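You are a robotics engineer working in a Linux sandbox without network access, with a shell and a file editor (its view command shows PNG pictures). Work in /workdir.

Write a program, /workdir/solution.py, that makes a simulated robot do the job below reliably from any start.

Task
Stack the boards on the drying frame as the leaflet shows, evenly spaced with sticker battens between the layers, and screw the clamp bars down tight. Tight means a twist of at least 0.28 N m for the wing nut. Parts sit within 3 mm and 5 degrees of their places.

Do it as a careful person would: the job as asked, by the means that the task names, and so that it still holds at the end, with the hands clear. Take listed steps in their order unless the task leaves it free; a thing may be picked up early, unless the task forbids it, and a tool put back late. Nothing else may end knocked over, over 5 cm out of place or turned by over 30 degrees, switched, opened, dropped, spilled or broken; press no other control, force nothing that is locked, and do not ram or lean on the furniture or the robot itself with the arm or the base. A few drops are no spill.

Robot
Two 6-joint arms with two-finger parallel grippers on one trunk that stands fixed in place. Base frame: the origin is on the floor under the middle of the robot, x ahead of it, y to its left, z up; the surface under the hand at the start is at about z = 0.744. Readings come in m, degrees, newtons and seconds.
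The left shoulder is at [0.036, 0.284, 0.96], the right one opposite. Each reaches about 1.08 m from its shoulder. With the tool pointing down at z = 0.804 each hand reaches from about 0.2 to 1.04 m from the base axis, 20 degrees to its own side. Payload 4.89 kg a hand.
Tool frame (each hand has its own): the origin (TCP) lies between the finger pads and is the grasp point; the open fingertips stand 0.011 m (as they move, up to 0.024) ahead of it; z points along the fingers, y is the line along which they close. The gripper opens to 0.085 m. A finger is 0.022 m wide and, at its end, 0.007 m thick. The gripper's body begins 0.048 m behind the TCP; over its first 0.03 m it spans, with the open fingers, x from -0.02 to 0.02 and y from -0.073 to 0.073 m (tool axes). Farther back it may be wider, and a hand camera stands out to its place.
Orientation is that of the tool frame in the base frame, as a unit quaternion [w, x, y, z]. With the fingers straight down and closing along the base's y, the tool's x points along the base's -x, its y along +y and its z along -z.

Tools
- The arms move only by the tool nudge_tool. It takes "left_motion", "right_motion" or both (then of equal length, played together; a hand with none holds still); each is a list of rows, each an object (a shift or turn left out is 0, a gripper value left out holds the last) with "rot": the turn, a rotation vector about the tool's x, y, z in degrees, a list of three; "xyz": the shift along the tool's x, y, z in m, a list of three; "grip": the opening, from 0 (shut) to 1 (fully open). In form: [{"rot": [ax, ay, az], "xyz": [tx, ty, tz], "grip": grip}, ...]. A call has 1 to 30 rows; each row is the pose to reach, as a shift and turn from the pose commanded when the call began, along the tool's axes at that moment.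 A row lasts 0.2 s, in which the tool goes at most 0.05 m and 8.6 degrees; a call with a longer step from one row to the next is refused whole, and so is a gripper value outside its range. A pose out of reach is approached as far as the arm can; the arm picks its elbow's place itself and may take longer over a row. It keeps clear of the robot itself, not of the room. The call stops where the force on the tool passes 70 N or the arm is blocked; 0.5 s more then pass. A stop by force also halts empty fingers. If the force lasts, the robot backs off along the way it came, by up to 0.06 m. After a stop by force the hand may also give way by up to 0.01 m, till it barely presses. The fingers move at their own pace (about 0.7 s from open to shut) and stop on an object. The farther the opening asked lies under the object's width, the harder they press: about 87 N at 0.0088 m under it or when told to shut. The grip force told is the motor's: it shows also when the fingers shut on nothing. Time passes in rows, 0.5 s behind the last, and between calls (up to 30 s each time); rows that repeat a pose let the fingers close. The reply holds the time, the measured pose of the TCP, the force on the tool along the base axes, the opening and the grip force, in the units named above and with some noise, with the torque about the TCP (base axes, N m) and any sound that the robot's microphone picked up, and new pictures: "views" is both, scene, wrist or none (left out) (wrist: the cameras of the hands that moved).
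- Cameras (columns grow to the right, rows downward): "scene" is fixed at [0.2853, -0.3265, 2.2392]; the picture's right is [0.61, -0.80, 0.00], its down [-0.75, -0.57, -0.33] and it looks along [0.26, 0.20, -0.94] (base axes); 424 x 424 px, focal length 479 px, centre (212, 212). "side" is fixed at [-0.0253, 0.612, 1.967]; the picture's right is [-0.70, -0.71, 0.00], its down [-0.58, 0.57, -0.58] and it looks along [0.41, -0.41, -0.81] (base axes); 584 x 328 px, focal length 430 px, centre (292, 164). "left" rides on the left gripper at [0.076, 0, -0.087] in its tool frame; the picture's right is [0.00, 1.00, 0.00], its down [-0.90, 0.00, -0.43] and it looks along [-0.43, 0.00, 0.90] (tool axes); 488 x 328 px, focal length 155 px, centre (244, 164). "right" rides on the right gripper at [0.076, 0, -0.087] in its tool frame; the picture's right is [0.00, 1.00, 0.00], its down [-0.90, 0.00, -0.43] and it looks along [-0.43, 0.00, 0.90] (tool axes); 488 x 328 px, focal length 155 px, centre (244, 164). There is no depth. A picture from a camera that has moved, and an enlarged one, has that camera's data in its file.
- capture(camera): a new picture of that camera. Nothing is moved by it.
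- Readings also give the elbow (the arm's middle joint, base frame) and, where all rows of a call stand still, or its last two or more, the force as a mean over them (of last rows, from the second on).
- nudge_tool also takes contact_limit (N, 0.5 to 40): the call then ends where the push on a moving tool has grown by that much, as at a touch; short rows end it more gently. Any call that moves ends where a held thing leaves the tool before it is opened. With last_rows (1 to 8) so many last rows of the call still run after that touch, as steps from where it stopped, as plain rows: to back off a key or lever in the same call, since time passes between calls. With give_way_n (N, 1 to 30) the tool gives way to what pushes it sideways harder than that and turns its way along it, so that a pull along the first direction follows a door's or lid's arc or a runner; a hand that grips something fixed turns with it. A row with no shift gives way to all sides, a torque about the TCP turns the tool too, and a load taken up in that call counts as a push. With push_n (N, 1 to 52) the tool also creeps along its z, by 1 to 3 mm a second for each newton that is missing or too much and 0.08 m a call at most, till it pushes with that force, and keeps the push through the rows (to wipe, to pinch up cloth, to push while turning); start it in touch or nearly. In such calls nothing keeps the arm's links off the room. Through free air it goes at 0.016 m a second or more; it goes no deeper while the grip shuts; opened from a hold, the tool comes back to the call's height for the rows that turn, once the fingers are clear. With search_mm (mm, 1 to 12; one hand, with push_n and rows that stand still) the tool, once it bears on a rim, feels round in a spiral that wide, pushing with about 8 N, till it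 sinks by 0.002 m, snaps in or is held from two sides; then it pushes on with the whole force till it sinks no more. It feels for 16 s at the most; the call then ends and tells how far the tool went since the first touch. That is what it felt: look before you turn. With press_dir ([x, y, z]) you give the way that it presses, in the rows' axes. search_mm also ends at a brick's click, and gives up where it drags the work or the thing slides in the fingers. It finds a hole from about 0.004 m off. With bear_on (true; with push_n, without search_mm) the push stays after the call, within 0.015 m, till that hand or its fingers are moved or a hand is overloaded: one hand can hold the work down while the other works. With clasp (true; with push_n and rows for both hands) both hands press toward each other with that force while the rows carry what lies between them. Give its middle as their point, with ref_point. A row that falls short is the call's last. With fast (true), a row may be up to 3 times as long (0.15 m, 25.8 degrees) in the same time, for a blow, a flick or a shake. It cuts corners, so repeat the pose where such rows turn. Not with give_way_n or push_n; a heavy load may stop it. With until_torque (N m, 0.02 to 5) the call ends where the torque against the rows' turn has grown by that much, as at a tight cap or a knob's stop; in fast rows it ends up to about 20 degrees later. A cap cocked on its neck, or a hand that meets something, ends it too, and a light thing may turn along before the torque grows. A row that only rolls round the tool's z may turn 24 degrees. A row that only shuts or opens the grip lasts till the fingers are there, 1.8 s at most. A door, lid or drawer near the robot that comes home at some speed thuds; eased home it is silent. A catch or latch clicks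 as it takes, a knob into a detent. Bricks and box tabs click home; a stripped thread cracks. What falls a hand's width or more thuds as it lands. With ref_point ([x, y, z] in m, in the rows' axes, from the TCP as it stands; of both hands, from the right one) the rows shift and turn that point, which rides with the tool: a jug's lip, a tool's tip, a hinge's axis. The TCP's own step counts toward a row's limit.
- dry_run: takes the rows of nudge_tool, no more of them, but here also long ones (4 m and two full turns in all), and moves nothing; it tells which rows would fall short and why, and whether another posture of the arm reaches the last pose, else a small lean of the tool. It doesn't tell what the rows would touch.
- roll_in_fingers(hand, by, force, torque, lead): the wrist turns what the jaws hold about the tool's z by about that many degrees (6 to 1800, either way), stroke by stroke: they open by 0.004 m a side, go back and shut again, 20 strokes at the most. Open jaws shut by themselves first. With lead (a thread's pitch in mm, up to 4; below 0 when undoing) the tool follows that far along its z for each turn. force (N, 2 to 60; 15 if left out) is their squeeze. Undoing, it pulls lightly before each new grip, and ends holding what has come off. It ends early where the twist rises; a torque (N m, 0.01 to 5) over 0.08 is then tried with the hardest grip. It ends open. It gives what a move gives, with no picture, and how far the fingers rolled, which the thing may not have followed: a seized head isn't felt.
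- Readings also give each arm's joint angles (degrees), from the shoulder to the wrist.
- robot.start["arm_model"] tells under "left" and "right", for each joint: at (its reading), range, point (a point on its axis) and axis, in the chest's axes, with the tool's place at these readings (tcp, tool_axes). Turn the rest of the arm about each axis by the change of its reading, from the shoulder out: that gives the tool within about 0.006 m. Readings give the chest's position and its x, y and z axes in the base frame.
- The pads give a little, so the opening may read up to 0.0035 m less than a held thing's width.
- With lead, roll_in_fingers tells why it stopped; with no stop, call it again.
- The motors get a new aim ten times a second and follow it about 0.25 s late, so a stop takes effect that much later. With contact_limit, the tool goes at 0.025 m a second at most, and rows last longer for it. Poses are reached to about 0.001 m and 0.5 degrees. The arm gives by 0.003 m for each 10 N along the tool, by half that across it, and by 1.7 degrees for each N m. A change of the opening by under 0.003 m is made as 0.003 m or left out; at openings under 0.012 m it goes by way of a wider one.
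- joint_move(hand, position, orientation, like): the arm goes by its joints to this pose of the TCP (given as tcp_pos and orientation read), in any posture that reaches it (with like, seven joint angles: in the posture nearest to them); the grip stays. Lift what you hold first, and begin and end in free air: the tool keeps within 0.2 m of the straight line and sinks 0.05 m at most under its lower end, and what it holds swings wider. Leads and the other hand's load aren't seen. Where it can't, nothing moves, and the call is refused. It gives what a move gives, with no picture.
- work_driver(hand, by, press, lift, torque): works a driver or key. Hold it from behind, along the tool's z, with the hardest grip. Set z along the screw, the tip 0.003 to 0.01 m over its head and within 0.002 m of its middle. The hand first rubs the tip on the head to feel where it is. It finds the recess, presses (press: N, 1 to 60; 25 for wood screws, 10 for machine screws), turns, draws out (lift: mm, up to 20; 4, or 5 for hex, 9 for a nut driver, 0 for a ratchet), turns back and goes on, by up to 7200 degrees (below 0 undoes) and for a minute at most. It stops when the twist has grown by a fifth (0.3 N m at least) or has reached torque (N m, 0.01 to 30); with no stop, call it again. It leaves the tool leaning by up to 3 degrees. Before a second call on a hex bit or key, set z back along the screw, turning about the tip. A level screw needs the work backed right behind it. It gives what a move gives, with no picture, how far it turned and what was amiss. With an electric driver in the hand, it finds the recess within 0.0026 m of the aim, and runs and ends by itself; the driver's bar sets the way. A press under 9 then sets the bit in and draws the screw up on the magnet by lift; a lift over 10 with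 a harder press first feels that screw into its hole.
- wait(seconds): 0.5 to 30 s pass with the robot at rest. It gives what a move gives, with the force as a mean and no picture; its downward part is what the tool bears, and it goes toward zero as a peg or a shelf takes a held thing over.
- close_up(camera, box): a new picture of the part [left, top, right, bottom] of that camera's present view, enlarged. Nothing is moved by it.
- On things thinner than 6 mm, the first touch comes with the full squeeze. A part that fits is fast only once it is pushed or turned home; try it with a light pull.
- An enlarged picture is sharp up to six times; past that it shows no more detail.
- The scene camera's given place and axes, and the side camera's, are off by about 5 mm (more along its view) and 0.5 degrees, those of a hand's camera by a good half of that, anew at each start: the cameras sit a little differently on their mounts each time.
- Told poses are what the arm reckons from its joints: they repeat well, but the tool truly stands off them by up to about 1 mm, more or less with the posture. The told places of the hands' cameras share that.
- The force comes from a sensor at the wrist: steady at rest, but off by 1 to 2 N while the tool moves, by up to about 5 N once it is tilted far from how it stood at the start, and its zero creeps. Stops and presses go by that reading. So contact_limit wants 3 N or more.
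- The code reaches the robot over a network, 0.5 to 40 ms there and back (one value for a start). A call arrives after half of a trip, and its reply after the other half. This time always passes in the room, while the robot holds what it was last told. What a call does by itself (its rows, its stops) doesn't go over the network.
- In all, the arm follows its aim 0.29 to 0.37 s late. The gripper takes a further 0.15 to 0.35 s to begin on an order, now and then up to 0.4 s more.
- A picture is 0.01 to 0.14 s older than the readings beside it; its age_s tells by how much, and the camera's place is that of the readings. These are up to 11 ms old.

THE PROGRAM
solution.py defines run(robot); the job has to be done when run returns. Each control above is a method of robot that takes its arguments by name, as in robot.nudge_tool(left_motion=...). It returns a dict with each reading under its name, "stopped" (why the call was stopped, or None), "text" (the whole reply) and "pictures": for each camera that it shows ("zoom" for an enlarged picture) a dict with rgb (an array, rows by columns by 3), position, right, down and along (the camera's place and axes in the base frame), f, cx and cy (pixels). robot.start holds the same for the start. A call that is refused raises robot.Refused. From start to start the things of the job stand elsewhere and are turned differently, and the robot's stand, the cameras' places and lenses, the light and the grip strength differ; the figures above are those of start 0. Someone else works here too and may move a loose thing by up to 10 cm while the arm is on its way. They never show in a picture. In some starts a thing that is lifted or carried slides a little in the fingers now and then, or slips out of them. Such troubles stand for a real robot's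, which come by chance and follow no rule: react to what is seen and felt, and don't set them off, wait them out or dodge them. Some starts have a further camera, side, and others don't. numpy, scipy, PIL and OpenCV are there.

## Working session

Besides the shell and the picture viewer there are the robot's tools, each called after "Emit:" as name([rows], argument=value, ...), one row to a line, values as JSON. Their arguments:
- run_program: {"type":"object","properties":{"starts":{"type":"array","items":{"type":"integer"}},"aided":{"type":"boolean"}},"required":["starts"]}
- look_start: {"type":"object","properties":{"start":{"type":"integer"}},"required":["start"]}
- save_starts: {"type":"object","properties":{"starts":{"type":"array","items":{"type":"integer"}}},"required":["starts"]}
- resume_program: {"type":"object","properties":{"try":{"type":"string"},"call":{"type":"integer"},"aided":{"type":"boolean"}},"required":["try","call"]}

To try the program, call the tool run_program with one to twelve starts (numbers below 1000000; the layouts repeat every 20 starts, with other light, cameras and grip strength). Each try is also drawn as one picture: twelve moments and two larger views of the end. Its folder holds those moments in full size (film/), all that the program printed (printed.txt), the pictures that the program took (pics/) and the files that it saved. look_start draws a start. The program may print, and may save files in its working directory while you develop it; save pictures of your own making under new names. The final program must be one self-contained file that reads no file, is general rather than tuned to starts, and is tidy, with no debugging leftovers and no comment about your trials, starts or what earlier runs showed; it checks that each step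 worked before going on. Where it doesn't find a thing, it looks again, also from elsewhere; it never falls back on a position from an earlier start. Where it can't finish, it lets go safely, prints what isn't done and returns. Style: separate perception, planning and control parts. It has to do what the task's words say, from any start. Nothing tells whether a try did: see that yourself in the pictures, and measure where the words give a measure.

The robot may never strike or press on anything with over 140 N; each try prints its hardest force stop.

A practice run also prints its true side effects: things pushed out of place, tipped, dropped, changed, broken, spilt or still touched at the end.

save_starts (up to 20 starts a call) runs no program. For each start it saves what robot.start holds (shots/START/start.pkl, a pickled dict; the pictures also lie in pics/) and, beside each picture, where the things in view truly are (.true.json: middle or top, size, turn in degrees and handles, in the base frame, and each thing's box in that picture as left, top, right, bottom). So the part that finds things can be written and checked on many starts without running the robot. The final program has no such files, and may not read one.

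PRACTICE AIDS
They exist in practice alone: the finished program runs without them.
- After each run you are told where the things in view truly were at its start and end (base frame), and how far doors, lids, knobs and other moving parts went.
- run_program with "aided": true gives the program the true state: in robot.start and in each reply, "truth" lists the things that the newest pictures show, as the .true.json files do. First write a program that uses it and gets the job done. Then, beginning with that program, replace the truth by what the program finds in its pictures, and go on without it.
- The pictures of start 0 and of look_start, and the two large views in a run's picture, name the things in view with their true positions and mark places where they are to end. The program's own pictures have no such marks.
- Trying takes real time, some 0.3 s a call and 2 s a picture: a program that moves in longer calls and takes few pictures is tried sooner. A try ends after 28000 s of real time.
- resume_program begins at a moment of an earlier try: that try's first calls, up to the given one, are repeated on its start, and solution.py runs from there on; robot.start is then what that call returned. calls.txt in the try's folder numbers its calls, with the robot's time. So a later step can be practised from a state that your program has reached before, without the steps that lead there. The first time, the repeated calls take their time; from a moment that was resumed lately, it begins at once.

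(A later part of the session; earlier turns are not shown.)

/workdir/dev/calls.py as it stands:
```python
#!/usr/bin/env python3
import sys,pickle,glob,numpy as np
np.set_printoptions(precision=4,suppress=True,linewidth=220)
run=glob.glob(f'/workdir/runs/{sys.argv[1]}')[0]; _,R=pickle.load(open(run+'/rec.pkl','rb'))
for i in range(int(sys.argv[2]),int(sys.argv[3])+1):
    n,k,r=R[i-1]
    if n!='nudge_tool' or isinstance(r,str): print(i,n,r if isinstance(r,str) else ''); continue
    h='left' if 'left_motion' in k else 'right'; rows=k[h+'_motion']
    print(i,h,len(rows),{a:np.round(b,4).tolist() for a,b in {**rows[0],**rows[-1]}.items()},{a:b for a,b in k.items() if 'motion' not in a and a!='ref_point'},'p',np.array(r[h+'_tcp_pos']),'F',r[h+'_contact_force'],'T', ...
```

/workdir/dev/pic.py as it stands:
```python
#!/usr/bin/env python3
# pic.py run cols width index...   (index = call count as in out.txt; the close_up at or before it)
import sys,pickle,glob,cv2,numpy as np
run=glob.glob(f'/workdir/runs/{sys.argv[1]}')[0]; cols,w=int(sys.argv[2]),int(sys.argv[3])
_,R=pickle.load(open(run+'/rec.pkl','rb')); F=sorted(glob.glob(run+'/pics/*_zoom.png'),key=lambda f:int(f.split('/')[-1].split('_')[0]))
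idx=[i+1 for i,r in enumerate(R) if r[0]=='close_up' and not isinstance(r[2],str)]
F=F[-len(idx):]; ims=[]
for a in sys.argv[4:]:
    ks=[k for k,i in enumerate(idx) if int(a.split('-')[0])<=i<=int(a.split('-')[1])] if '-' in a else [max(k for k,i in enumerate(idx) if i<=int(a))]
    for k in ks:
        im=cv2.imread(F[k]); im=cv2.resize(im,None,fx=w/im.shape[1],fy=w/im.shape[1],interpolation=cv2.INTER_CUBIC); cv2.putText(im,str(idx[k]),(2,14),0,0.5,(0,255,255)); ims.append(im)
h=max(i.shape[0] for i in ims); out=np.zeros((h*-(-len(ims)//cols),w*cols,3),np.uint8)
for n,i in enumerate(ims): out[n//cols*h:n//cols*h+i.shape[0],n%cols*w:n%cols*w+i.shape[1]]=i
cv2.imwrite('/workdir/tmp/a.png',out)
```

```bash
cd /workdir && python3 dev/calls.py 030_start102 279 282 | cut -c1-260; python3 dev/pic.py 030_start102 3 420 276 279 285 294 297 302
```

```text
279 close_up 
280 left 13 {'xyz': [0.0, 0.0088, 0.0392], 'rot': [0.0347, -0.0205, 0.0084]} {'contact_limit': 5.0} p [0.895  0.2979 0.7707] F [0.9, -0.3, 0.2] T [0.03, 0.12, 0.04] gap 0.056 0.2 
281 left 1 {'grip': 0.3824} {} p [0.8964 0.2979 0.7765] F [3.1, -0.4, 9.0] T [-0.04, 0.27, 0.07] gap 0.0316 2.5 
282 left 1 {'grip': 0.5647} {} p [0.8964 0.298  0.7761] F [1.5, 0.0, 0.0] T [0.01, 0.23, 0.01] gap 0.0481 0.1 
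```

View /workdir/tmp/a.png

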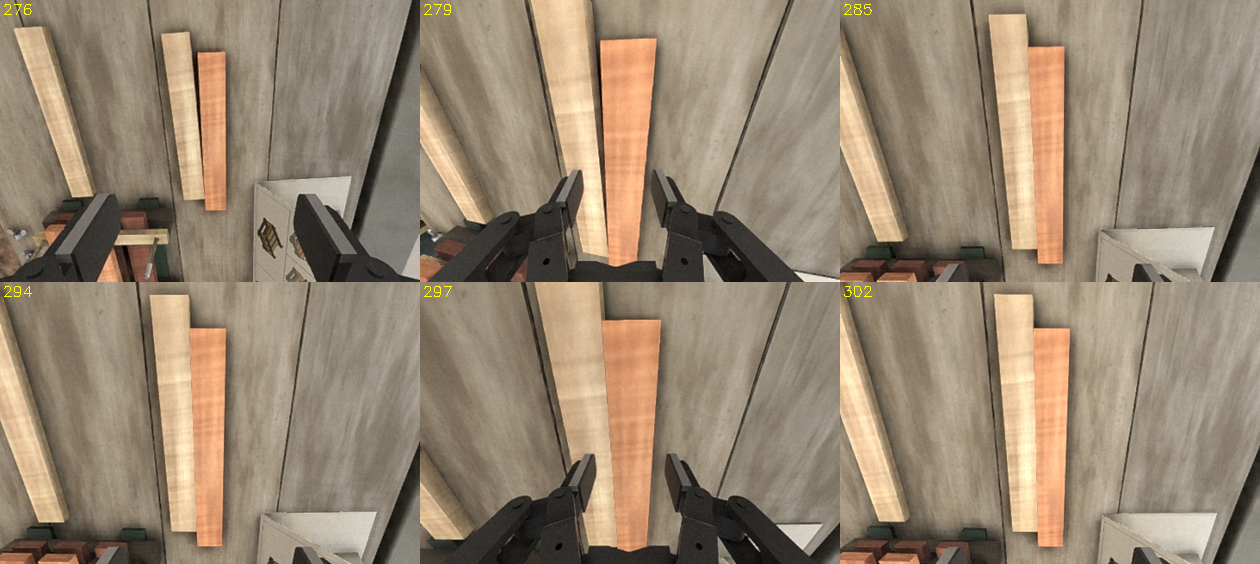

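```bash
cd /workdir && cat src/h_scout.py; sed -n '/^class Bench/,$p' src/c_models.py
```

```text
# ======================================================================================
# Perception on the move: bringing the cameras to where they are needed
# ======================================================================================

WORKING_TOLERANCE, TASK_TOLERANCE = (0.0016, 1.5), (0.003, 5.0)  # each a distance and an angle
SWEEP = [(x, side * y) for side in (-1, 1) for x, y in ((0.35, 0.45), (0.75, 0.45), (0.75, 0.12), (0.38, 0.12))]


class Scout:
    """Keeps the bench's picture of the work up to date."""

    def __init__(self, robot, bench, rig):
        self.bench, self.rig = bench, rig
        self.scene = Camera(robot, "scene")
        self.palette = Palette()
        self.level = 0.0  # the height of the uppermost layer of boards that has been begun

    def lookouts(self):
        """Views with the area that they cover: first the scene camera's, then those of a sweep with each hand."""
        self.rig.park(*self.rig.arms)
        yield self.scene.tiles(), WORK_AREA
        for spot in np.c_[SWEEP, np.full(len(SWEEP), self.bench.table)]:
            arm = self.rig.arms_by_distance(spot)[0]
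            self.rig.hover(arm, spot, 0.36, 180)
            yield [arm.camera.view_of(spot[None], 0.35)], area_round(spot, 0.4)

    def survey(self):
        bench = self.bench
        for count, (views, area) in enumerate(self.lookouts()):
            fit = find_frame(views, area, bench.table)
            if fit and fit.support > 0.5:
                break
        else:
            raise Setback("the drying frame was not found")
        bench.frame = fit.body
        for arm in self.rig.arms:
            self.calibrate(arm)
        if count == 0:
            self.scene.correction = shift(*(bench.frame.position - fit.body.position) @ views[0].pose[:3, :3])
        views, area = next(self.lookouts())
        finds = find_planks(views, area, bench.table, self.palette, bench.stack)
        self.palette.learn([find for find in finds if find.merit > 0.22])
        self.scan(views, area, BATTEN)
        bodies = bench.loose + [bench.frame]
        bench.outline = cv2.convexHull(np.float32(np.vstack([body.corners[:, :2] for body in bodies])))
        self.scan(views, area, NUT)
        log("loose", [(b.kind.name[:3], b.position[:2].round(2).tolist()) for b in bench.loose])

    def calibrate(self, arm):
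        """Finds how a hand's camera sits on its mount, and with that the frame's place and the table's height."""
        bench, side, views = self.bench, arm.reach.side, []
        for yaw, pitch, distance, aside in ((-80, 0, 0.24, 0), (0, 0, 0.27, 0.12), (0, -22, 0.22, 0),
                                            (0, 0, 0.19, -0.08), (80, 20, 0.21, 0), (80, -18, 0.24, 0)):
            pose = tool_down(bench.frame.position + 0.06 * UP, 180 + side * yaw) @ turn(y=pitch)
            self.rig.travel(arm, arm.reach.within(pose @ shift(-0.02, side * aside, -distance)))
            views.append(arm.camera.view_of(bench.frame.corners, 0.02))
        fit = find_frame(views[1:2], area_round(bench.frame.position, 0.3), bench.table)
        fit = fit and calibrate_camera(views, fit.body)
        if not fit or fit.support < 0.7:
            raise Setback(f"the {arm.name} hand's views of the frame disagree")
        log("calibrated", arm.name, fit.support, fit.body.position, heading(fit.body.pose[:, 0]), fit.correction[:3, 3], rotation_vector(fit.correction))
        arm.camera.correction = arm.camera.correction @ fit.correction
        bench.frame, bench.table = fit.body, fit.body.position[2]

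    def locate_frame(self, arm):
        """Measures the frame's place anew from where the hand is; returns the view."""
        bench = self.bench
        view = arm.camera.view_of(bench.frame.corners, 0.02)
        view.screens += [arm.held] if arm.load else []
        view.screens += [body for body in bench.strays if body.kind is not NUT]
        for guess in self.frame_guesses(view):
            whole = refit(view, Body(stack_shape(tuple(bench.filled)), guess), freedom_of(0.003, 0, 1))
            parts = [body.carried_by(whole.body.pose) for body in bench.filled.values()]
            fit = fit_edges([view], Body(FRAME, whole.body.pose), freedom_of(0.0007, 0, 0.2), parts, search=False)
            log("  frame", round(whole.support, 2), round(fit.support, 2), delta(bench.frame.pose, fit.body.pose))
            if whole.support + fit.support > 1.2:
                bench.frame = fit.body
                return view
        raise Setback("the frame is not where it was")

    def frame_guesses(self, view):
        last = self.bench.frame
        yield last.pose
        fit = find_frame([view], area_round(last.position, 0.35), self.bench.table)
        if fit:
            yield fit.body.pose @ turn(z=180 * (fit.body.pose[:3, 0] @ last.pose[:3, 0] < 0))

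    def sight_rod(self, arm, slot):
        """Corrects the frame's place by the tip of the rod under the hand; tells whether the tip was seen."""
        bench = self.bench
        tip = Body(ROD_TIP, bench.frame.pose @ shift(*slot.position[:2], ROD_TOP))
        fit = fit_edges([arm.camera.view_of(tip.corners, 0.02)], tip, freedom_of(0.0012))
        log("  rod", round(fit.support, 2), delta(tip.pose, fit.body.pose))
        if fit.support > 0.68:
            bench.frame = bench.frame.carried_by(shift(*fit.body.position - tip.position))
        return fit.support > 0.68

    def scan(self, views, area, kind):
        """Finds the nuts, or else all timber, on an area of the table, and notes what has come or gone."""
        bench = self.bench
        if kind is NUT:
            timber = [body for body in bench.loose if body.kind is not NUT]
            finds = find_nuts(views, area, bench.table, bench.stack + timber,
                              lambda spot: bench.margin_of([spot]) > -0.2)
        else:
            finds = find_planks(views, area, bench.table, self.palette, bench.stack + bench.strays)
        sure = [find.body for find in finds if find.whole and find.merit > 0.2]

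        def stays(body):
            if (body.kind is NUT) != (kind is NUT):
                return True
            inside = ((body.corners[:, :2] > area[0] + 0.02) & (body.corners[:, :2] < area[1] - 0.02)).all()
            gone = (inside and share_shown(views, body, bench.stack) > 0.95
                    and not any(overlap(body, find.body) for find in finds)
                    and fit_edges(views, body, freedom_of(0.001, 0.001), bench.stack).support < 0.7)
            return not gone and not any(overlap(body, other) for other in sure)

        bench.loose = sure + [body for body in bench.loose if stays(body)]
        return finds

    def candidates(self, slot):
        """The parts for a slot, each freshly measured from close by: first loose ones, then any that lie askew."""
        bench = self.bench
        for hint in self.hints(slot):
            arm = self.rig.arms_by_distance(hint.position, bench.target(slot).position)[0]
            body = self.inspect_nut(arm, hint) if hint.kind is NUT else self.inspect_timber(arm, hint)
            if body:
                yield body
        for spot in [bench.frame.position[:2]] + (SWEEP if slot.kind is not NUT else []):
            bench.strays.append(part(slot.kind, shift(*spot, bench.table)))
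            yield from self.trace_strays()

    def hints(self, slot):
        """Where parts for a slot were last seen, the handiest first, and then where a new search shows some."""
        def bother(body):
            cramped = any(room_between(body, other) < 0.013 for other in self.bench.neighbours(body))
            return flat_distance(body.pose, self.rig.working.pose) + cramped + 2 * (self.bench.misses_on(body) > 1)

        yield from sorted((body for body in self.bench.loose if body.kind is slot.kind), key=bother)
        for views, area in self.lookouts():
            yield from (find.body for find in self.scan(views, area, slot.kind) if find.body.kind is slot.kind)

    def trace_strays(self):
        """Finds where the strays lie now, and returns them, uppermost first. Those flat on the table become loose."""
        bench, traced = self.bench, []
        for _ in range(8):
            stray = next((body for body in bench.strays if body not in traced), None)
            if stray:
                trace = self.trace_nut if stray.kind is NUT else self.trace_timber
                traced.append(trace(self.rig.arms_by_distance(stray.position)[0], stray))
        return sorted((body for body in traced if body in bench.strays + bench.loose), key=lambda body: -body.middle[2])

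    def views_round(self, arm, body):
        """Views of a piece of timber's whereabouts from three sides."""
        yaw = heading(body.pose[:, 0])
        for aside, ahead in ((0.14, 0.04), (-0.14, 0.04), (0, 0.15)):
            spot = apply(shift(*body.position[:2], self.bench.table) @ turn(z=yaw), (0, aside, 0))
            self.rig.hover(arm, spot, 0.34, yaw, back=-ahead)
            yield arm.camera.view_of(np.array([(*body.position[:2], self.bench.table + 0.05)]), 0.27)

    def trace_timber(self, arm, stray):
        """Looks for a piece of timber, and checks what it may have knocked aside."""
        bench, guess = self.bench, stray
        bench.forget(stray)
        for _ in range(2):
            views, known = list(self.views_round(arm, guess)), bench.neighbours(guess, 0.8)
            find = find_fallen_plank(views, guess, area_round(guess.position, 0.32), bench.table, self.palette, known)
            if not 0.25 < find.merit < 0.85:
                break
            guess = find.body
        body = find.body if find.merit > 0.68 else None
        log("TRACED", stray.kind.name, body and (body.middle - (0, 0, bench.table), body.pose[2, :3]))
        if body:
            (bench.loose if body.top < bench.table + body.kind.height + 0.004 else bench.strays).append(body)
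        for other in [other for other in known if other in bench.loose and other.kind is not NUT]:
            others = bench.neighbours(other)
            fit = fit_edges(views, other, freedom_of(0.002, 0, 1), others)
            if share_shown(views, other, others) > 0.7 and flat_distance(other.pose, stray.pose) < 0.2:
                bench.forget(other)
                (bench.loose if fit.support > 0.65 else bench.strays).append(fit.body)
        if room_between(stray.carried_by(shift(z=bench.table - stray.bottom)), bench.frame) < 0.03:
            self.audit(arm)
        return body

    def trace_nut(self, arm, stray):
        """Returns a nut that lies on top of the stack; if there is none, it is on a rod or on the table."""
        bench = self.bench
        bench.forget(stray)
        bench.loose.append(resting_nut(stray.position, 0, ON_SIDE, bench.table))
        if flat_distance(stray.pose, bench.frame.pose) > 0.25 or stray.position[2] < bench.table + SLOTS[-1].bottom - 0.03:
            return None
        self.rig.hover(arm, bench.frame.position, ROD_TOP + 0.22)
        view = self.locate_frame(arm)
        for slot in bench.open_slots:
            height = np.clip(stray.position[2] - bench.table, slot.position[2], ROD_TOP - 0.002)
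            if slot.kind is NUT and self.nut_on_rod(arm, slot, height):
                return None
        for kind in (PALE, BAR):
            floors = [bench.target(slot) for slot in SLOTS if slot.kind is kind]
            for find in find_nuts([view], area_round(bench.frame.position, 0.25), floors[0].top, bench.stack,
                                  lambda spot: min(body.clearance(spot[None])[0] for body in floors) < 0.02):
                nut = None if bench.is_screwed_on(find.body) else self.measure_nut(arm, find.body, (0, 0.0025, 0.005, 0.0075))
                if nut and not bench.is_screwed_on(nut):
                    bench.strays.append(nut)
                    return nut
        return None

    def inspect_timber(self, arm, hint):
        for margin in (0.04, 0.13, 0.04):
            self.rig.hover(arm, hint.position, 0.26, heading(hint.pose[:, 0]))
            view = arm.camera.view_of(hint.corners, margin)
            finds = self.scan([view], area_round(hint.position, 0.24 + margin), hint.kind)
            finds = [find for find in finds if find.body.kind is hint.kind]
            if finds:
                find = min(finds, key=lambda find: flat_distance(find.body.pose, hint.pose))
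                log("  inspect", hint.kind.name, hint.position, "->", find.body.position, round(heading(find.body.pose[:, 0]), 1), round(find.merit, 2), find.whole)
                if find.whole and flat_distance(find.body.pose, hint.pose) < 0.03:
                    return find.body
                hint = find.body
            elif margin > 0.1:
                return None
        self.bench.loose = [body for body in self.bench.loose if not overlap(body, hint)]
        return self.trace_timber(arm, hint)

    def inspect_nut(self, arm, hint):
        self.hover_by_nut(arm, hint, 0.04, 0.22)
        finds = self.scan([arm.camera.view_of(hint.corners, 0.12)], area_round(hint.position, 0.16), NUT)
        guesses = [find.body for find in finds]
        guesses += [] if any(overlap(hint, guess) for guess in guesses) else [hint]
        for guess in sorted(guesses, key=lambda guess: flat_distance(guess.pose, hint.pose)):
            nut = self.measure_nut(arm, guess)
            if nut:
                self.bench.forget(guess)
                self.bench.loose.append(nut)
                return nut
        return None

    def hover_by_nut(self, arm, nut, aside, height):
        """Brings the camera to that side of a nut which is turned away from the frame."""
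        away = heading(nut.position - self.bench.frame.position)
        self.rig.hover(arm, nut.position + apply(turn(z=away), (aside, 0, 0)), height, away + 90, back=height / 4)

    def measure_nut(self, arm, guess, sinkings=(0,)):
        """A nut near a guess as a steep and a slanting close-up show it, or None."""
        others = self.bench.stack
        self.hover_by_nut(arm, guess, 0.04, 0.22)
        view = arm.camera.view_of(guess.corners, 0.025)
        fit = likeliest_rest(view, guess.middle, guess.bottom, others)
        if fit and fit.support > 0.55 and (len(sinkings) > 1 or fit.body.pose[2, 2] < 0.7):
            self.hover_by_nut(arm, fit.body, 0.16, 0.18)
            fit = settle_nut(view, arm.camera.view_of(fit.body.corners, 0.02), fit.body, sinkings, others)
        log("  nut", fit and (round(fit.support, 2), fit.body.middle, fit.body.pose[2, :3], delta(guess.pose, fit.body.pose)))
        return fit.body if fit and fit.support > 0.7 else None

    def confirm(self, arm, body):
        """Makes sure, from just over a part, that it still lies where it was measured."""
        view = arm.camera.view_of(body.corners, 0.02)
        freedom = freedom_of(0.001, 0.001) if body.kind is NUT else (0.001, 0.002, 0.001, 1, 0.3, 0.5)
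        fit = fit_edges([view], body, freedom, self.bench.neighbours(body))
        log("  still there", round(fit.support, 2), round(fit.end_support, 2), delta(body.pose, fit.body.pose))
        if fit.support < 0.45 or fit.end_support < 0.25 or flat_distance(fit.body.pose, body.pose) > 0.003:
            raise Setback(f"the {body.kind.name} is no longer where it was")

    def check_load(self, arm):
        """Measures how the load sits in the fingers; returns how far any corner of it has slid."""
        if arm.load.kind is not NUT:
            arm.load = squared_up(arm.load, arm.gap)
        held = arm.held
        view = arm.camera.view_of(held.points, 0.015)
        freedom = (0.002, 0.0003, 0.002, 1, 6, 3) if held.kind is NUT else (0.003, 0.0005, 0.002, 0.3, 2, 0.3)
        fit = refit(view, held, freedom)
        log("  load", round(fit.support, 2), round(fit.end_support, 2), delta(held.pose, fit.body.pose), "gap", arm.gap)
        if fit.support > 0.55:
            arm.load = fit.body.carried_by(inverse(arm.pose))
        return np.linalg.norm(arm.held.corners - held.corners, axis=1).max()

    def audit(self, arm, tolerance=WORKING_TOLERANCE):
        """Checks the uppermost boards and what lies on them; parts out of place count as strays."""
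        bench = self.bench
        self.level = max([self.level] + [slot.position[2] for slot in bench.filled if slot.kind in BOARDS])
        self.rig.hover(arm, bench.frame.position, self.level + 0.25)
        view = self.locate_frame(arm)
        for slot in [slot for slot in bench.filled if slot.position[2] >= self.level and slot.kind is not NUT]:
            target = bench.target(slot)
            others = [bench.frame] + [bench.target(other) for other in bench.filled if other is not slot]
            if share_shown([view], target, others) < 0.5:
                continue
            fit = refit(view, target, (0.003, 0.002, 0, 0, 0, 1), others)
            log("  RESULT", slot.kind.name, round(fit.support, 2), round(fit.end_support, 2), delta(target.pose, fit.body.pose), round(share_shown([view], target, others), 2))
            limits = tolerance if slot.kind in BOARDS else TASK_TOLERANCE  # the rods hold a drilled piece
            if fit.support < 0.55 or fit.end_support < 0.3 or np.greater(offset_from(target, fit.body), limits).any():
                del bench.filled[slot]
                bench.strays.append(fit.body)

    def nut_on_rod(self, arm, slot, height):
        """Notes and returns the nut that stands on a slot's rod at about that height, if there is one."""
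        bench = self.bench
        expected = part(NUT, bench.frame.pose @ shift(*slot.position[:2], height))
        others = [bench.target(other) for other in bench.filled if other is not slot]
        view = arm.camera.view_of(expected.corners, 0.025)
        fit = max((refit(view, expected.at(expected.pose @ turn(z=yaw)), freedom_of(0.001, 0.0005, 12), others)
                   for yaw in range(0, 180, 36)), key=lambda fit: fit.support)
        log("  nut on rod", round(fit.support, 2), delta(expected.pose, fit.body.pose))
        if fit.support < 0.7 or flat_distance(fit.body.pose, expected.pose) > 0.004:
            return None
        bench.filled[slot] = fit.body.carried_by(inverse(bench.frame.pose))
        return fit.body
class Bench:
    """What is known of the work: the frame, the part in each filled slot (in the frame's axes), the loose parts."""

    def __init__(self):
        self.frame, self.table = None, ROUGH_TABLE_HEIGHT
        self.filled, self.loose = {}, []
        self.strays = []  # parts that fell or lie out of place, each where it was last seen
        self.outline = None  # round the piece of the table that has been seen to bear things
        self.misses = []  # the tool poses of picks that failed
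        self.vacated = []  # the poses that parts were picked from

    @property
    def stack(self):
        return [self.frame] + [body.carried_by(self.frame.pose) for body in self.filled.values()]

    @property
    def open_slots(self):
        return [slot for slot in SLOTS if slot not in self.filled]

    @property
    def ceiling(self):
        return self.table + ROD_TOP + 0.03

    def target(self, slot):
        return slot.carried_by(self.frame.pose)

    def slot_for(self, body):
        """The next open slot; but within its layer, the one that the part lies in, or at least no other part does."""
        def hindrance(slot):
            target = self.target(slot)
            return any(overlap(target, other) for other in self.strays if other is not body), not overlap(target, body)

        return min((slot for slot in self.open_slots if slot.position[2] == self.open_slots[0].position[2]),
                   key=hindrance)

    def neighbours(self, body, distance=0.45):
        return self.stack + [other for other in self.loose + self.strays
                             if other is not body and flat_distance(other.pose, body.pose) < distance]

    def forget(self, body):
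        self.loose = [other for other in self.loose if other is not body]
        self.strays = [other for other in self.strays if other is not body]

    def note_moved(self, body):
        """Notes a part that the hand has left at a place where it has not been seen yet."""
        (self.loose if body.kind is NUT else self.strays).append(body)

    def is_screwed_on(self, nut):
        return any(flat_distance(nut.pose, self.target(slot).pose) < 0.02 for slot in self.filled if slot.kind is NUT)

    def misses_on(self, body):
        return sum(body.clearance(apply(pose, [(0, 0, 0.015)]))[0] < 0.01 for pose in self.misses)

    def margin_of(self, points):
        """How far some points stay inside the outline."""
        return min(cv2.pointPolygonTest(self.outline, point[:2].tolist(), True) for point in points)
```

```bash
cd /workdir && sed -n '/^def overlap/,/^def /p;/^def room_between/,/^def /p;/^def fingertip/,/^def /p;/^def jaws_shape/,/^HOUSING/p' src/c_models.py; sed -n '1,/^class WoodCloud/p' src/e_find.py; cat dev/rv.py
```

```text
def overlap(a, b):
    """Whether two parts claim the same room."""
    return (b.clearance(face_grid(a, -0.004, a.kind.height / 2, 3)) < 0).mean() > 0.1


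def room_between(a, b, enough=0.03):
def room_between(a, b, enough=0.03):
    """The clearance of two bodies, or `enough` if it is more."""
    room = enough
    for one, other in ((a, b), (b, a)):
        points, corners = one.points, other.corners
        points = points[((points > corners.min(0) - enough) & (points < corners.max(0) + enough)).all(1)]
        if len(points):
            room = min(room, other.clearance(points).min())
    return room


def timber_kind(name, wood, length, width, height, holes=()):
def fingertip(gap):
    """How far the fingertips stand ahead of the TCP at an opening."""
    return np.sqrt(0.0572 ** 2 - (gap / 2 - 0.005) ** 2) - 0.0327


@lru_cache(maxsize=64)
def jaws_shape(gap):
def jaws_shape(gap):
    tip, pad = fingertip(gap), gap / 2
    finger = [(pad, tip - 0.045), (pad + 0.033, tip - 0.045), (pad + 0.013, tip - 0.005), (pad, tip - 0.005)]
    links = [(0.005, -0.082), (0.069, -0.082), (pad + 0.033, tip - 0.045), (pad, tip - 0.045)]
    prisms = [block(span(0.04), span(0.05), (-0.082, -0.05))]
    for side in (turn(z=-90) @ turn(x=90), turn(z=90) @ turn(x=90)):
        prisms += [block((pad, pad + 0.008), (tip - 0.038, tip), span(0.022), side),
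                   Prism(finger, -0.009, 0.009, side), Prism(links, -0.02, 0.02, side)]
    return Shape(prisms, spacing=0.008)


DARK, ORANGE, PALE = (timber_kind(f"{wood} board", wood, 0.30, 0.042, 0.018) for wood in ("dark", "orange", "pale"))
BATTEN = timber_kind("sticker batten", "pale", 0.25, 0.024, 0.014, holes=(-ROD_Y, ROD_Y))
BAR = timber_kind("clamp bar", "dark", 0.25, 0.032, 0.022, holes=(-ROD_Y, ROD_Y))
BOARDS = (DARK, ORANGE, PALE)
NUT = nut_kind()
FRAME = frame_shape()
ROD_TIP = Shape([cylinder(0.004, (-0.008, -0.0025)), cylinder(0.003, (-0.0001, 0))], spacing=0.002)
HOUSING = Shape([block((-0.054, 0.038), span(0.076), (-0.15, -0.084)),  # the gripper's motor and the hand camera


# ======================================================================================
# Perception: finding things
# ======================================================================================

WORK_AREA = np.array([(0.12, -0.85), (1.15, 0.85)])


class TopMap:
    """A level plane as pictures show it, seen from straight above, in logarithmic colours."""

    def __init__(self, views, area, height, cell, others=()):
        self.origin, self.height, self.cell = np.array(area[0]), height, cell
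        x, y = np.meshgrid(*(np.arange(low, high, cell) for low, high in zip(*area)))
        self.points = np.dstack([x, y, np.full_like(x, height)])
        total, count = np.zeros(self.points.shape, np.float32), np.zeros(x.shape, np.float32)
        coarse = self.points[1::3, 1::3]
        for view in views:
            shown = view.shows(coarse.reshape(-1, 3), others).reshape(coarse.shape[:2])
            shown = cv2.resize(shown.astype(np.float32), x.shape[::-1]) > 0.9
            total += view.sample(view.project(self.points.reshape(-1, 3)).reshape(*x.shape, 2)) * shown[..., None]
            count += shown
        self.known = count > 0
        self.colours = np.log(np.maximum(total, 0) / np.maximum(count, 1)[..., None] + 8)
        self.table_colour = commonest(self.colours[self.known]) if self.known.any() else np.zeros(3)
        self.colours = ((self.colours - self.table_colour) * self.known[..., None]).astype(np.float32)

    def colour_beside(self, bodies):
        """The colour of the table near these bodies, clear of their shadows."""
        points, colours = self.points[self.known][::7], self.colours[self.known][::7]
        gaps = np.min([body.clearance(points) for body in bodies] + [np.ones(len(points))], axis=0)
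        beside = (gaps > 0.015) & (gaps < 0.08)
        return self.table_colour + (commonest(colours[beside]) if beside.any() else 0)

    def scan(self, feature, score, least, step=2.0):
        """The places where a pattern of boxes scores well, best first, as (score, pose).

        The score gets a function for the feature's mean over a box (x, y, length, width) of the pattern.
        """
        rows, columns = feature.shape
        best, best_yaw = np.full(feature.shape, -np.inf, np.float32), np.zeros(feature.shape)
        for yaw in np.arange(0, 180, step):
            warp = cv2.getRotationMatrix2D((columns / 2, rows / 2), yaw, 1)
            size = (np.abs(warp[:, :2]) @ (columns, rows)).astype(int)
            warp[:, 2] += (size - (columns, rows)) / 2
            scores = score(self.box_means(cv2.warpAffine(feature, warp, tuple(size))))
            scores = cv2.warpAffine(scores, warp, (columns, rows), flags=cv2.WARP_INVERSE_MAP | cv2.INTER_LINEAR)
            best_yaw[scores > best] = yaw
            best = np.maximum(best, scores)
        return [(best[at], shift(*self.points[at]) @ turn(z=best_yaw[at])) for at in self.peaks(best, least, 0.02)]

    def box_means(self, feature):
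        rows, columns = feature.shape
        rim = int(0.2 / self.cell)

        @lru_cache(maxsize=None)
        def blurred(*size):
            means = cv2.blur(feature, tuple(int(side / self.cell / 2) * 2 + 1 for side in size))
            return cv2.copyMakeBorder(means, rim, rim, rim, rim, cv2.BORDER_CONSTANT)

        def mean(x, y, length, width):
            column, row = rim + round(x / self.cell), rim + round(y / self.cell)
            return blurred(length, width)[row:row + rows, column:column + columns]

        return mean

    def peaks(self, scores, least, apart):
        tops = (scores == ndimage.maximum_filter(scores, int(2 * apart / self.cell))) & (scores > least)
        return sorted(zip(*np.nonzero(tops)), key=lambda at: -scores[at])


def commonest(colours):
    """The colour that most of the others lie close to."""
    colours = colours[::max(1, len(colours) // 1500)]
    tints = np.c_[colours[:, 0] - colours[:, 1], colours[:, 1] - colours[:, 2], colours[:, 1] / 6]
    close = cdist(tints, tints) < 0.04
    return colours[close[close.sum(1).argmax()]].mean(0)


def area_round(position, radius):
    return np.array([position[:2] - radius, position[:2] + radius])


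def find_frame(views, area, table):
    """Finds the frame by its two green strips."""
    def strips(mean):
        pieces = [mean(x, y, 0.055, 0.03) - np.maximum(mean(x, y - 0.04, 0.055, 0.02), mean(x, y + 0.04, 0.055, 0.02))
                  for x in (-0.055, 0, 0.055) for y in (-STRIP_Y, STRIP_Y)]
        return (np.min(pieces, axis=0) + np.mean(pieces, axis=0)) / 2

    top = TopMap(views, area, table + STRIP_TOP, 0.004)
    fits = []
    for _, pose in top.scan(top.colours[..., 1] - top.colours[..., 0], strips, 0.08, step=3.0)[:3]:
        fit = fit_edges(views, Body(FRAME, shift(z=-STRIP_TOP) @ pose), freedom_of(0.006, 0.008, 2.0))
        fits.append(fit_edges(views, fit.body, freedom_of(0.003, 0.005, 0.7)))
    return max(fits, key=lambda fit: fit.support, default=None)


def plank_score(kind):
    """Scores a rectangle of the kind's size that is more like wood than what lies all round it."""
    third, core = kind.length / 3 - 0.004, kind.width - 0.008

    def score(mean):
        sides = [mean(x, 0, third, core) - mean(x, side * (kind.width / 2 + 0.007), third, 0.006)
                 for x in (-third, 0, third) for side in (-1, 1)]
        ends = [mean(end * (kind.length / 2 - 0.007), 0, 0.008, core)
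                - mean(end * (kind.length / 2 + 0.008), 0, 0.008, core) for end in (-1, 1)]
        sides, ends = (sum(np.log(np.maximum(step, 0.02)) for step in steps) / len(steps) for steps in (sides, ends))
        return np.exp(0.55 * sides + 0.45 * ends)

    return score


def top_face(body):
    return face_grid(body, -0.005, body.kind.height, 3)


def share_shown(views, body, others=()):
    points = face_grid(body, 0.004, body.kind.height, 2)
    return np.any([view.shows(points, others) for view in views], axis=0).mean()


def colours_at(views, points, others=()):
    colours = [view.sample(view.project(points)[None])[0][view.shows(points, others)] for view in views]
    return np.log(np.maximum(np.vstack(colours), 0) + 8)


def share_like(colours, colour):
    off = colours - colour
    return np.mean((np.abs(off[:, 0] - off[:, 2]) < 0.15) & (np.abs(off[:, 0]) < 0.2))


def both_ends_seen(views, body, colour, others=()):
    """Whether the wood's colour is seen to stop just where the body does."""
    def colours_across(x, heights):
        points = [(x, y, z) for y in np.linspace(-0.007, 0.007, 7) for z in heights]
        return colours_at(views, apply(body.pose, points), others)

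    for end in (-1, 1):
        inside = colours_across(end * (body.kind.length / 2 - 0.006), [body.kind.height])
        outside = colours_across(end * (body.kind.length / 2 + 0.006), [0, body.kind.height])
        if not (len(inside) and len(outside) and share_like(inside, colour) > 0.6 > share_like(outside, colour)):
            return False
    return True


class Palette:
    """Tells the kinds of timber apart by their size and by their tint: their colour beside the table's."""
    TINT = np.array([[1, 1, 1], [0, -1, 0], [-1, 0, 0]])  # red less blue, red less green, red
    SCATTER = np.array([0.09, 0.04, 0.11])
    WOODS = {"dark": (0.35, 0.23, -0.06), "orange": (0.43, 0.19, 0.42), "pale": (0.11, 0.0, 0.42)}

    def __init__(self):
        self.tints = {kind: np.array(self.WOODS[kind.wood]) for kind in BOARDS + (BATTEN, BAR)}

    def oddness(self, kind, tint):
        return np.linalg.norm((tint - self.tints[kind]) / self.SCATTER, axis=-1)

    def kind_like(self, kind, tint):
        return min(BOARDS, key=lambda board: self.oddness(board, tint)) if kind in BOARDS else kind

    def suits(self, kind, tints):
        """Which tints are more like the kind's than like other wood's, or the table's in light and shade."""
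        rivals = [tint for other, tint in self.tints.items() if other.wood != kind.wood] + [(0, 0, 0), (0, 0, -0.4)]
        limit = np.min([np.linalg.norm((tints - rival) / self.SCATTER, axis=-1) for rival in rivals], axis=0)
        return self.oddness(kind, tints) < np.minimum(limit, 5)

    def learn(self, finds):
        """Shifts all tints together till they suit the finds, and then takes each kind's from its own finds."""
        def misfit(offset):
            return sum(min(self.oddness(self.kind_like(find.body.kind, find.tint - offset), find.tint - offset), 4)
                       for find in finds)

        offset = min((find.tint - tint for find in finds for tint in self.tints.values()), key=misfit, default=0)
        kinds = [self.kind_like(find.body.kind, find.tint - offset) for find in finds]
        for kind, tint in self.tints.items():
            own = [find.tint for find, like in zip(finds, kinds) if like is kind]
            self.tints[kind] = np.median(own + [tint + offset], axis=0)


@dataclass
class Find:
    body: Body
    merit: float
    whole: bool = True
    tint: np.ndarray = None


def find_planks(views, area, table, palette, others=()):
    """The pieces of timber that lie on the table, best first."""
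    top = TopMap(views, area, table + 0.017, 0.0025, others)
    lightness, redness = (top.colours @ np.float32(weights) for weights in ((1.6, 0, -1), (1.9, -1.3, -0.5)))
    finds = []
    for kind, feature in ((PALE, lightness), (BATTEN, lightness), (DARK, redness), (BAR, redness)):
        for score, pose in top.scan(feature, plank_score(kind), 0.14)[:20]:
            guess = part(kind, shift(z=-0.017) @ pose)
            if share_shown(views, guess, others) > 0.6:
                fit = fit_edges(views, guess, (0.003, 0.0015, 0, 0, 0, 0.8), others)
                colours = colours_at(views, top_face(fit.body), others)
                colour = np.median(colours, axis=0)
                if share_like(colours, colour) > 0.8:
                    merit = score * np.sqrt(fit.support) * share_like(colours, colour) ** 2
                    whole = both_ends_seen(views, fit.body, colour, others)
                    finds.append(Find(fit.body, merit, whole, colour @ Palette.TINT))
    table_tint = top.colour_beside([find.body for find in without_overlaps(finds)]) @ Palette.TINT
    for find in finds:
        find.tint = find.tint - table_tint
        find.body = part(palette.kind_like(find.body.kind, find.tint), find.body.pose)
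    return without_overlaps([find for find in finds if palette.oddness(find.body.kind, find.tint) < 4.5])


def without_overlaps(finds):
    kept = []
    for find in sorted(finds, key=lambda find: -find.merit):
        if not any(overlap(find.body, other.body) for other in kept):
            kept.append(find)
    return kept


class WoodCloud:
exec(open('/workdir/dev/off.py').read())
import re
def log(*a): print(*a)
def delta(a,b):
    d=inverse(a)@b; return f'{np.round(d[:3,3]*1000,1)}mm {np.round(rotation_vector(d),2)}deg'
class Run:
    def __init__(s,name):
        s.dir=f'/workdir/runs/{name}'; s.S,s.R=pickle.load(open(s.dir+'/rec.pkl','rb')); s.out=open(s.dir+'/out.txt').read().split('\n')
        F=sorted(glob.glob(s.dir+'/pics/*_zoom.png'),key=lambda f:int(f.split('/')[-1].split('_')[0]))
        idx=[i+1 for i,r in enumerate(s.R) if r[0]=='close_up' and not isinstance(r[2],str)]
        s.F=dict(zip(idx,F[-len(idx):])); s.corr={'scene':np.eye(4)}
        for l in s.out:
            if 'calibrated' in l:
                a=[np.array(x.split(),float) for x in re.findall(r'\[([-\d\. e]+)\]',l)]
                s.corr[l.split()[3]]=shift(*a[1])@turn(*a[2]); s.table=a[0][2]
                s.frame=Body(FRAME,shift(*a[0])@turn(z=float(re.findall(r'\] (-?[\d\.]+) \[',l)[0])))
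    def tool(s,call,h=None):
        n,k,r=s.R[call-1]; h=h or k['camera']
        while f'{h}_tcp_pos' not in r: call-=1; r=s.R[call-1][2]
        w,x,y,z=r[f'{h}_orientation']; return make_pose(r[f'{h}_tcp_pos'],Rotation.from_quat([x,y,z,w]).as_matrix()),r[f'{h}_finger_gap']
    def view(s,call):
        n,k,r=s.R[call-1]; p=dict(r['pictures']['zoom']); p['rgb']=cv2.imread(s.F[call])[:,:,::-1]; h=k['camera']; sc=[]
        if h!='scene': t,g=s.tool(call); sc=[Body(jaws_shape(round(g,3)),t)]
        return View(p,s.corr[h],sc)
    def lines(s,pat): return [(int(l[1:].split()[0]),l) for l in s.out if re.search(pat,l)]
```

```bash
cd /workdir && for a in 296 305 314 323 332; do python3 dev/calls.py 030_start102 $a $((a+3)) | grep -v close_up | sed 's/{.*} p/p/' | cut -c1-160; done; sed -n '/^def refit/,/^def /p;/^def freedom_of/,/^def /p;/^def fit_edges/,/^def /p' src/d_see.py
```

```text
296 left 10 p [0.8805 0.2979 0.8077] F [0.6, -0.4, 0.2] T [0.08, 0.06, -0.02] gap 0.056 0.2 
298 left 13 p [0.8809 0.2978 0.7774] F [0.1, -0.6, 1.0] T [0.07, 0.13, 0.03] gap 0.0563 0.6 stopped in row 12 (left hand):
299 left 4 p [0.8811 0.2978 0.7774] F [0.1, -0.5, 1.0] T [0.08, 0.12, 0.02] gap 0.0563 0.3 stopped in row 3 (left hand): 
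305 left 2 p [0.8809 0.1983 0.8081] F [0.7, -0.6, 0.2] T [0.08, 0.08, 0.0] gap 0.0563 0.0 
307 left 13 p [0.8825 0.1987 0.7773] F [-0.3, -0.5, 1.3] T [0.06, 0.08, -0.03] gap 0.0563 0.6 stopped in row 12 (left hand):
308 left 4 p [0.8826 0.1986 0.7773] F [0.0, -0.5, 0.9] T [0.08, 0.08, -0.04] gap 0.0563 0.8 stopped in row 3 (left hand): 
314 left 10 p [0.8816 0.2024 0.8075] F [1.3, -0.3, -0.2] T [0.0, 0.2, -0.02] gap 0.0563 0.1 
316 left 13 p [0.8815 0.2024 0.7796] F [2.1, -0.3, 1.2] T [0.01, 0.21, -0.01] gap 0.0563 0.1 stopped in row 11 (left hand):
317 left 5 p [0.8815 0.2024 0.7795] F [1.4, -0.9, 0.8] T [0.07, 0.24, -0.01] gap 0.0563 0.3 stopped in row 3 (left hand): 
323 left 10 p [0.8814 0.1949 0.8071] F [-0.3, -0.4, -0.2] T [0.08, -0.07, -0.03] gap 0.0563 0.1 
325 left 13 p [0.8812 0.1944 0.7795] F [-0.1, 0.3, 1.1] T [-0.02, 0.01, -0.02] gap 0.0563 0.1 stopped in row 11 (left hand):
326 left 5 p [0.8813 0.1943 0.7796] F [-0.8, 0.0, 1.2] T [0.0, 0.0, -0.03] gap 0.0563 0.5 stopped in row 3 (left hand): 
332 left 10 p [0.8817 0.1983 0.808 ] F [0.4, -0.6, 0.2] T [0.1, 0.04, 0.01] gap 0.0563 0.0 
334 left 13 p [0.8822 0.1983 0.7773] F [0.6, -0.7, 0.7] T [0.1, 0.06, 0.01] gap 0.0563 0.2 stopped in row 12 (left hand):
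335 left 4 p [0.8822 0.1983 0.7772] F [0.1, -0.3, 1.2] T [0.04, 0.08, 0.01] gap 0.0563 0.6 stopped in row 3 (left hand): 
def fit_edges(views, body, freedom, others=(), camera_freedom=np.zeros(6), search=True, level=False):
    """Moves a body, and the camera if that is free, till its edges lie on those in the pictures.

    A freedom holds the likely errors along and about the body's or the camera's own axes;
    with `level`, the body's are along and about those of the base.
    """
    axes = body.pose[:3, :3].T if level else np.eye(3)
    freedom = block_diag(axes, axes, np.eye(6)) * np.r_[freedom, camera_freedom]
    total, correction = np.zeros(12), np.eye(4)
    for stage, spread in enumerate((1.0, 0.3, 0.15, 0.05)):
        traces = [EdgeTrace(view.corrected(correction), body, others, freedom, spread) for view in views]
        traces = [trace for trace in traces if trace.count]
        if sum(trace.count for trace in traces) < 15:
            return Fit(body, correction)
        if stage == 0 and search:
            step = searched_step(traces)
        else:
            step, borne_out = solved_step(traces, total)
        total += step
        body = body.at(body.pose @ step_pose((freedom @ step)[:6]))
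        correction = correction @ step_pose((freedom @ step)[6:])
    ends = borne_out[np.hstack([trace.crosswise for trace in traces])]
    strength = sum(trace.merits(step[None], 0.1)[0] for trace in traces) / len(borne_out)
    return Fit(body, correction, borne_out.mean(), ends.mean() if len(ends) > 5 else 1.0, strength)


def searched_step(traces):
def refit(view, body, freedom, others=()):
    """Fits a body near where it is expected, and searches more widely if that does not convince."""
    fit = fit_edges([view], body, freedom, others)
    for widening in (2, 4):
        if fit.support < 0.82 or fit.end_support < 0.5:
            wider = fit_edges([view], body, np.multiply(freedom, widening), others).body
            fit = max(fit, fit_edges([view], wider, freedom, others), key=lambda fit: fit.quality)
    return fit


def freedom_of(level=0.0, height=0.0, yaw=0.0, tilt=0.0):
def freedom_of(level=0.0, height=0.0, yaw=0.0, tilt=0.0):
    return np.array([level, level, height, tilt, tilt, yaw])


def calibrate_camera(views, frame):
```

```bash
cd /workdir && cp -r src tmp/src_030 && cat dev/t10.py | head -40; (time python3 dev/t10.py) 2>&1 | tail -30 | cut -c1-200
```

```text
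exec(open('/workdir/dev/rv.py').read())
import json
LOG=[]
def log(*a): LOG.append(a)
def layout(n):
    T={}
    for s in (n,n+20,n+40):
      if s==n:
        for f in glob.glob(f'/workdir/shots/{s}/pics/*.true.json'):
            for t in json.load(open(f))['things']: T[t['name'],tuple(t['centre'])]=t
    return list(T.values())
def one(n):
    class Fake:
        start=pickle.load(open(f'/workdir/shots/{n}/start.pkl','rb'))
        def dry_run(s,**k): return {'text':''}
    Rig.reaches=lambda *a:True; job=Job(Fake()); b=job.bench; T=layout(n); rng=np.random.default_rng(n)
    f=[t for t in T if t['name']=='drying frame'][0]; b.table=f['foot_top_z'][0]
    b.frame=Body(FRAME,shift(*f['centre'][:2],b.table)@turn(z=f['yaw'])); b.loose=truebodies(T)
    b.outline=cv2.convexHull(np.float32(np.vstack([x.corners[:,:2] for x in b.loose+[b.frame]])))
    k=0
    while k<4:
        x=resting_nut(b.frame.position+rng.uniform(-.3,.3,3),rng.uniform(0,360),(0,90,90,125)[k],b.table)
        if x.position[0]>0.27 and b.margin_of([x.position])>-0.05 and all(room_between(x,o)>0.015 for o in b.neighbours(x)) and flat_distance(x.pose,b.frame.pose)>0.17: b.loose.append(x); k+=1
    o=[]; t0=time.time()
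    for slot in SLOTS:
        c=sorted([x for x in b.loose if x.kind is slot.kind],key=lambda x:flat_distance(x.pose,job.rig.working.aim)+any(room_between(x,o)<0.013 for o in b.neighbours(x)))
        s='?'
        for body in c:
            s=''
            for k in range(4):
                arm,g=job.planner.grasp(body,slot)
                if not g:
                    d=job.planner.drag(body)
                    if not d: s+='X'; break
                    s+=f'D{np.linalg.norm(d[2])*1e3:.0f}:'; b.forget(body); body=body.carried_by(shift(*d[2])); b.loose.append(body); continue
                cost=LOG[-1][1]; s+=f'{cost:.0f}'
                if cost>3 and slot.kind is not NUT: s+=f'({abs((inverse(body.pose)@g.pose)[0,3]):.2f},{angle_between(g.pose[:3,2],-UP):.0f},{LOG[-1][7]*1e3:.0f})'
                arm.pose=arm.aim=g.pose; arm.load=body.carried_by(inverse(g.pose)); arm.gap=g.width; b.forget(body); b.vacated.append(body.pose); job.rig.working=arm
                if len(sys.argv)>1 and SLOTS.index(slot) in (0,3,6,13):
                    t1=time.time(); rest,p=job.planner.resting_place(arm); s+=f'[{min(room_between(rest,x) for x in b.neighbours(rest))*1e3:.0f}mm {time.time()-t1:.0f}s]'
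0 3(0.05,0,2) 0 0 0 1 0 0 0 0 0 0 0 0 0 0 8>0 9>9>0 11>10>0 0  t=4
1 0 0 4(0.05,16,5) 1 0 0 0 0 0 2 0 0 0 0 0 D30:9>9>0 8>0 0 9>0  t=5
2 0 1 0 1 1 0 0 0 0 3 0 0 0 1 0 11>9>0 21>9>0 9>9>0 X  t=10
3 1 0 0 1 0 0 0 0 0 0 0 0 0 1 0 0 9>9>0 14>0 9>0  t=3
4 0 1 0 2 2 3(0.05,5,5) 0 0 0 0 0 0 0 0 0 26>0 8>0 8>0 9>9>0  t=3
5 0 1 0 3 4(0.05,0,0) 2 0 0 0 0 0 0 0 1 0 8>0 9>9>0 5 9>0  t=4
6 3(0.06,28,5) 3(0.05,0,-0) 0 0 1 3 0 0 0 0 0 0 0 0 0 8>0 12>10>0 0 14>10>0  t=5
7 0 0 0 0 0 1 0 0 0 0 0 0 0 2 0 0 8>0 17>14>0 10>9>0  t=4
8 3(0.06,28,5) 0 3 2 0 1 0 0 0 0 0 0 0 0 0 8>0 9>0 14>9>0 0  t=3
9 2 0 0 4(0.03,0,0) 0 3(0.05,0,2) 2 0 0 0 0 0 0 0 0 0 22>9>0 17>10>0 9>0  t=6
10 0 0 0 0 0 1 0 0 0 0 0 0 0 0 0 9>9>0 8>0 9>0 0  t=3
11 2 3 0 2 0 0 3(0.05,0,2) 0 0 0 0 0 0 0 0 0 9>9>0 9>0 9>0  t=3
12 0 0 2 1 0 0 1 0 0 1 0 0 0 0 0 0 9>9>0 14>0 8>0  t=3
13 0 0 0 0 0 0 0 0 1 0 0 0 0 0 0 8>0 9>9>0 8>0 1  t=3
14 0 0 0 0 0 1 0 0 10(0.03,13,-1) 0 0 0 0 0 0 16>10>0 2 9>0 9>9>5  t=8
15 0 0 0 0 1 0 1 0 0 0 0 0 0 0 0 12>0 9>0 6 9>9>5  t=3
16 0 0 0 0 0 1 0 0 0 1 0 0 0 0 7(0.02,13,3) 8>0 8>0 9>14>5 0  t=3
17 0 0 4(0.05,16,5) 0 3 0 1 0 0 0 0 0 0 0 0 9>0 9>0 12>10>0 0  t=3
18 0 0 0 1 1 0 0 0 0 0 0 0 0 0 0 12>10>0 D60:10>9>0 15>0 X  t=8
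19 0 0 0 4(0.02,0,-1) 4(0.02,0,0) 3 0 0 0 0 0 0 0 1 0 9>9>0 0 9>0 8>5  t=5

real	0m45.969s
user	1m28.394s
sys	0m0.193s
```

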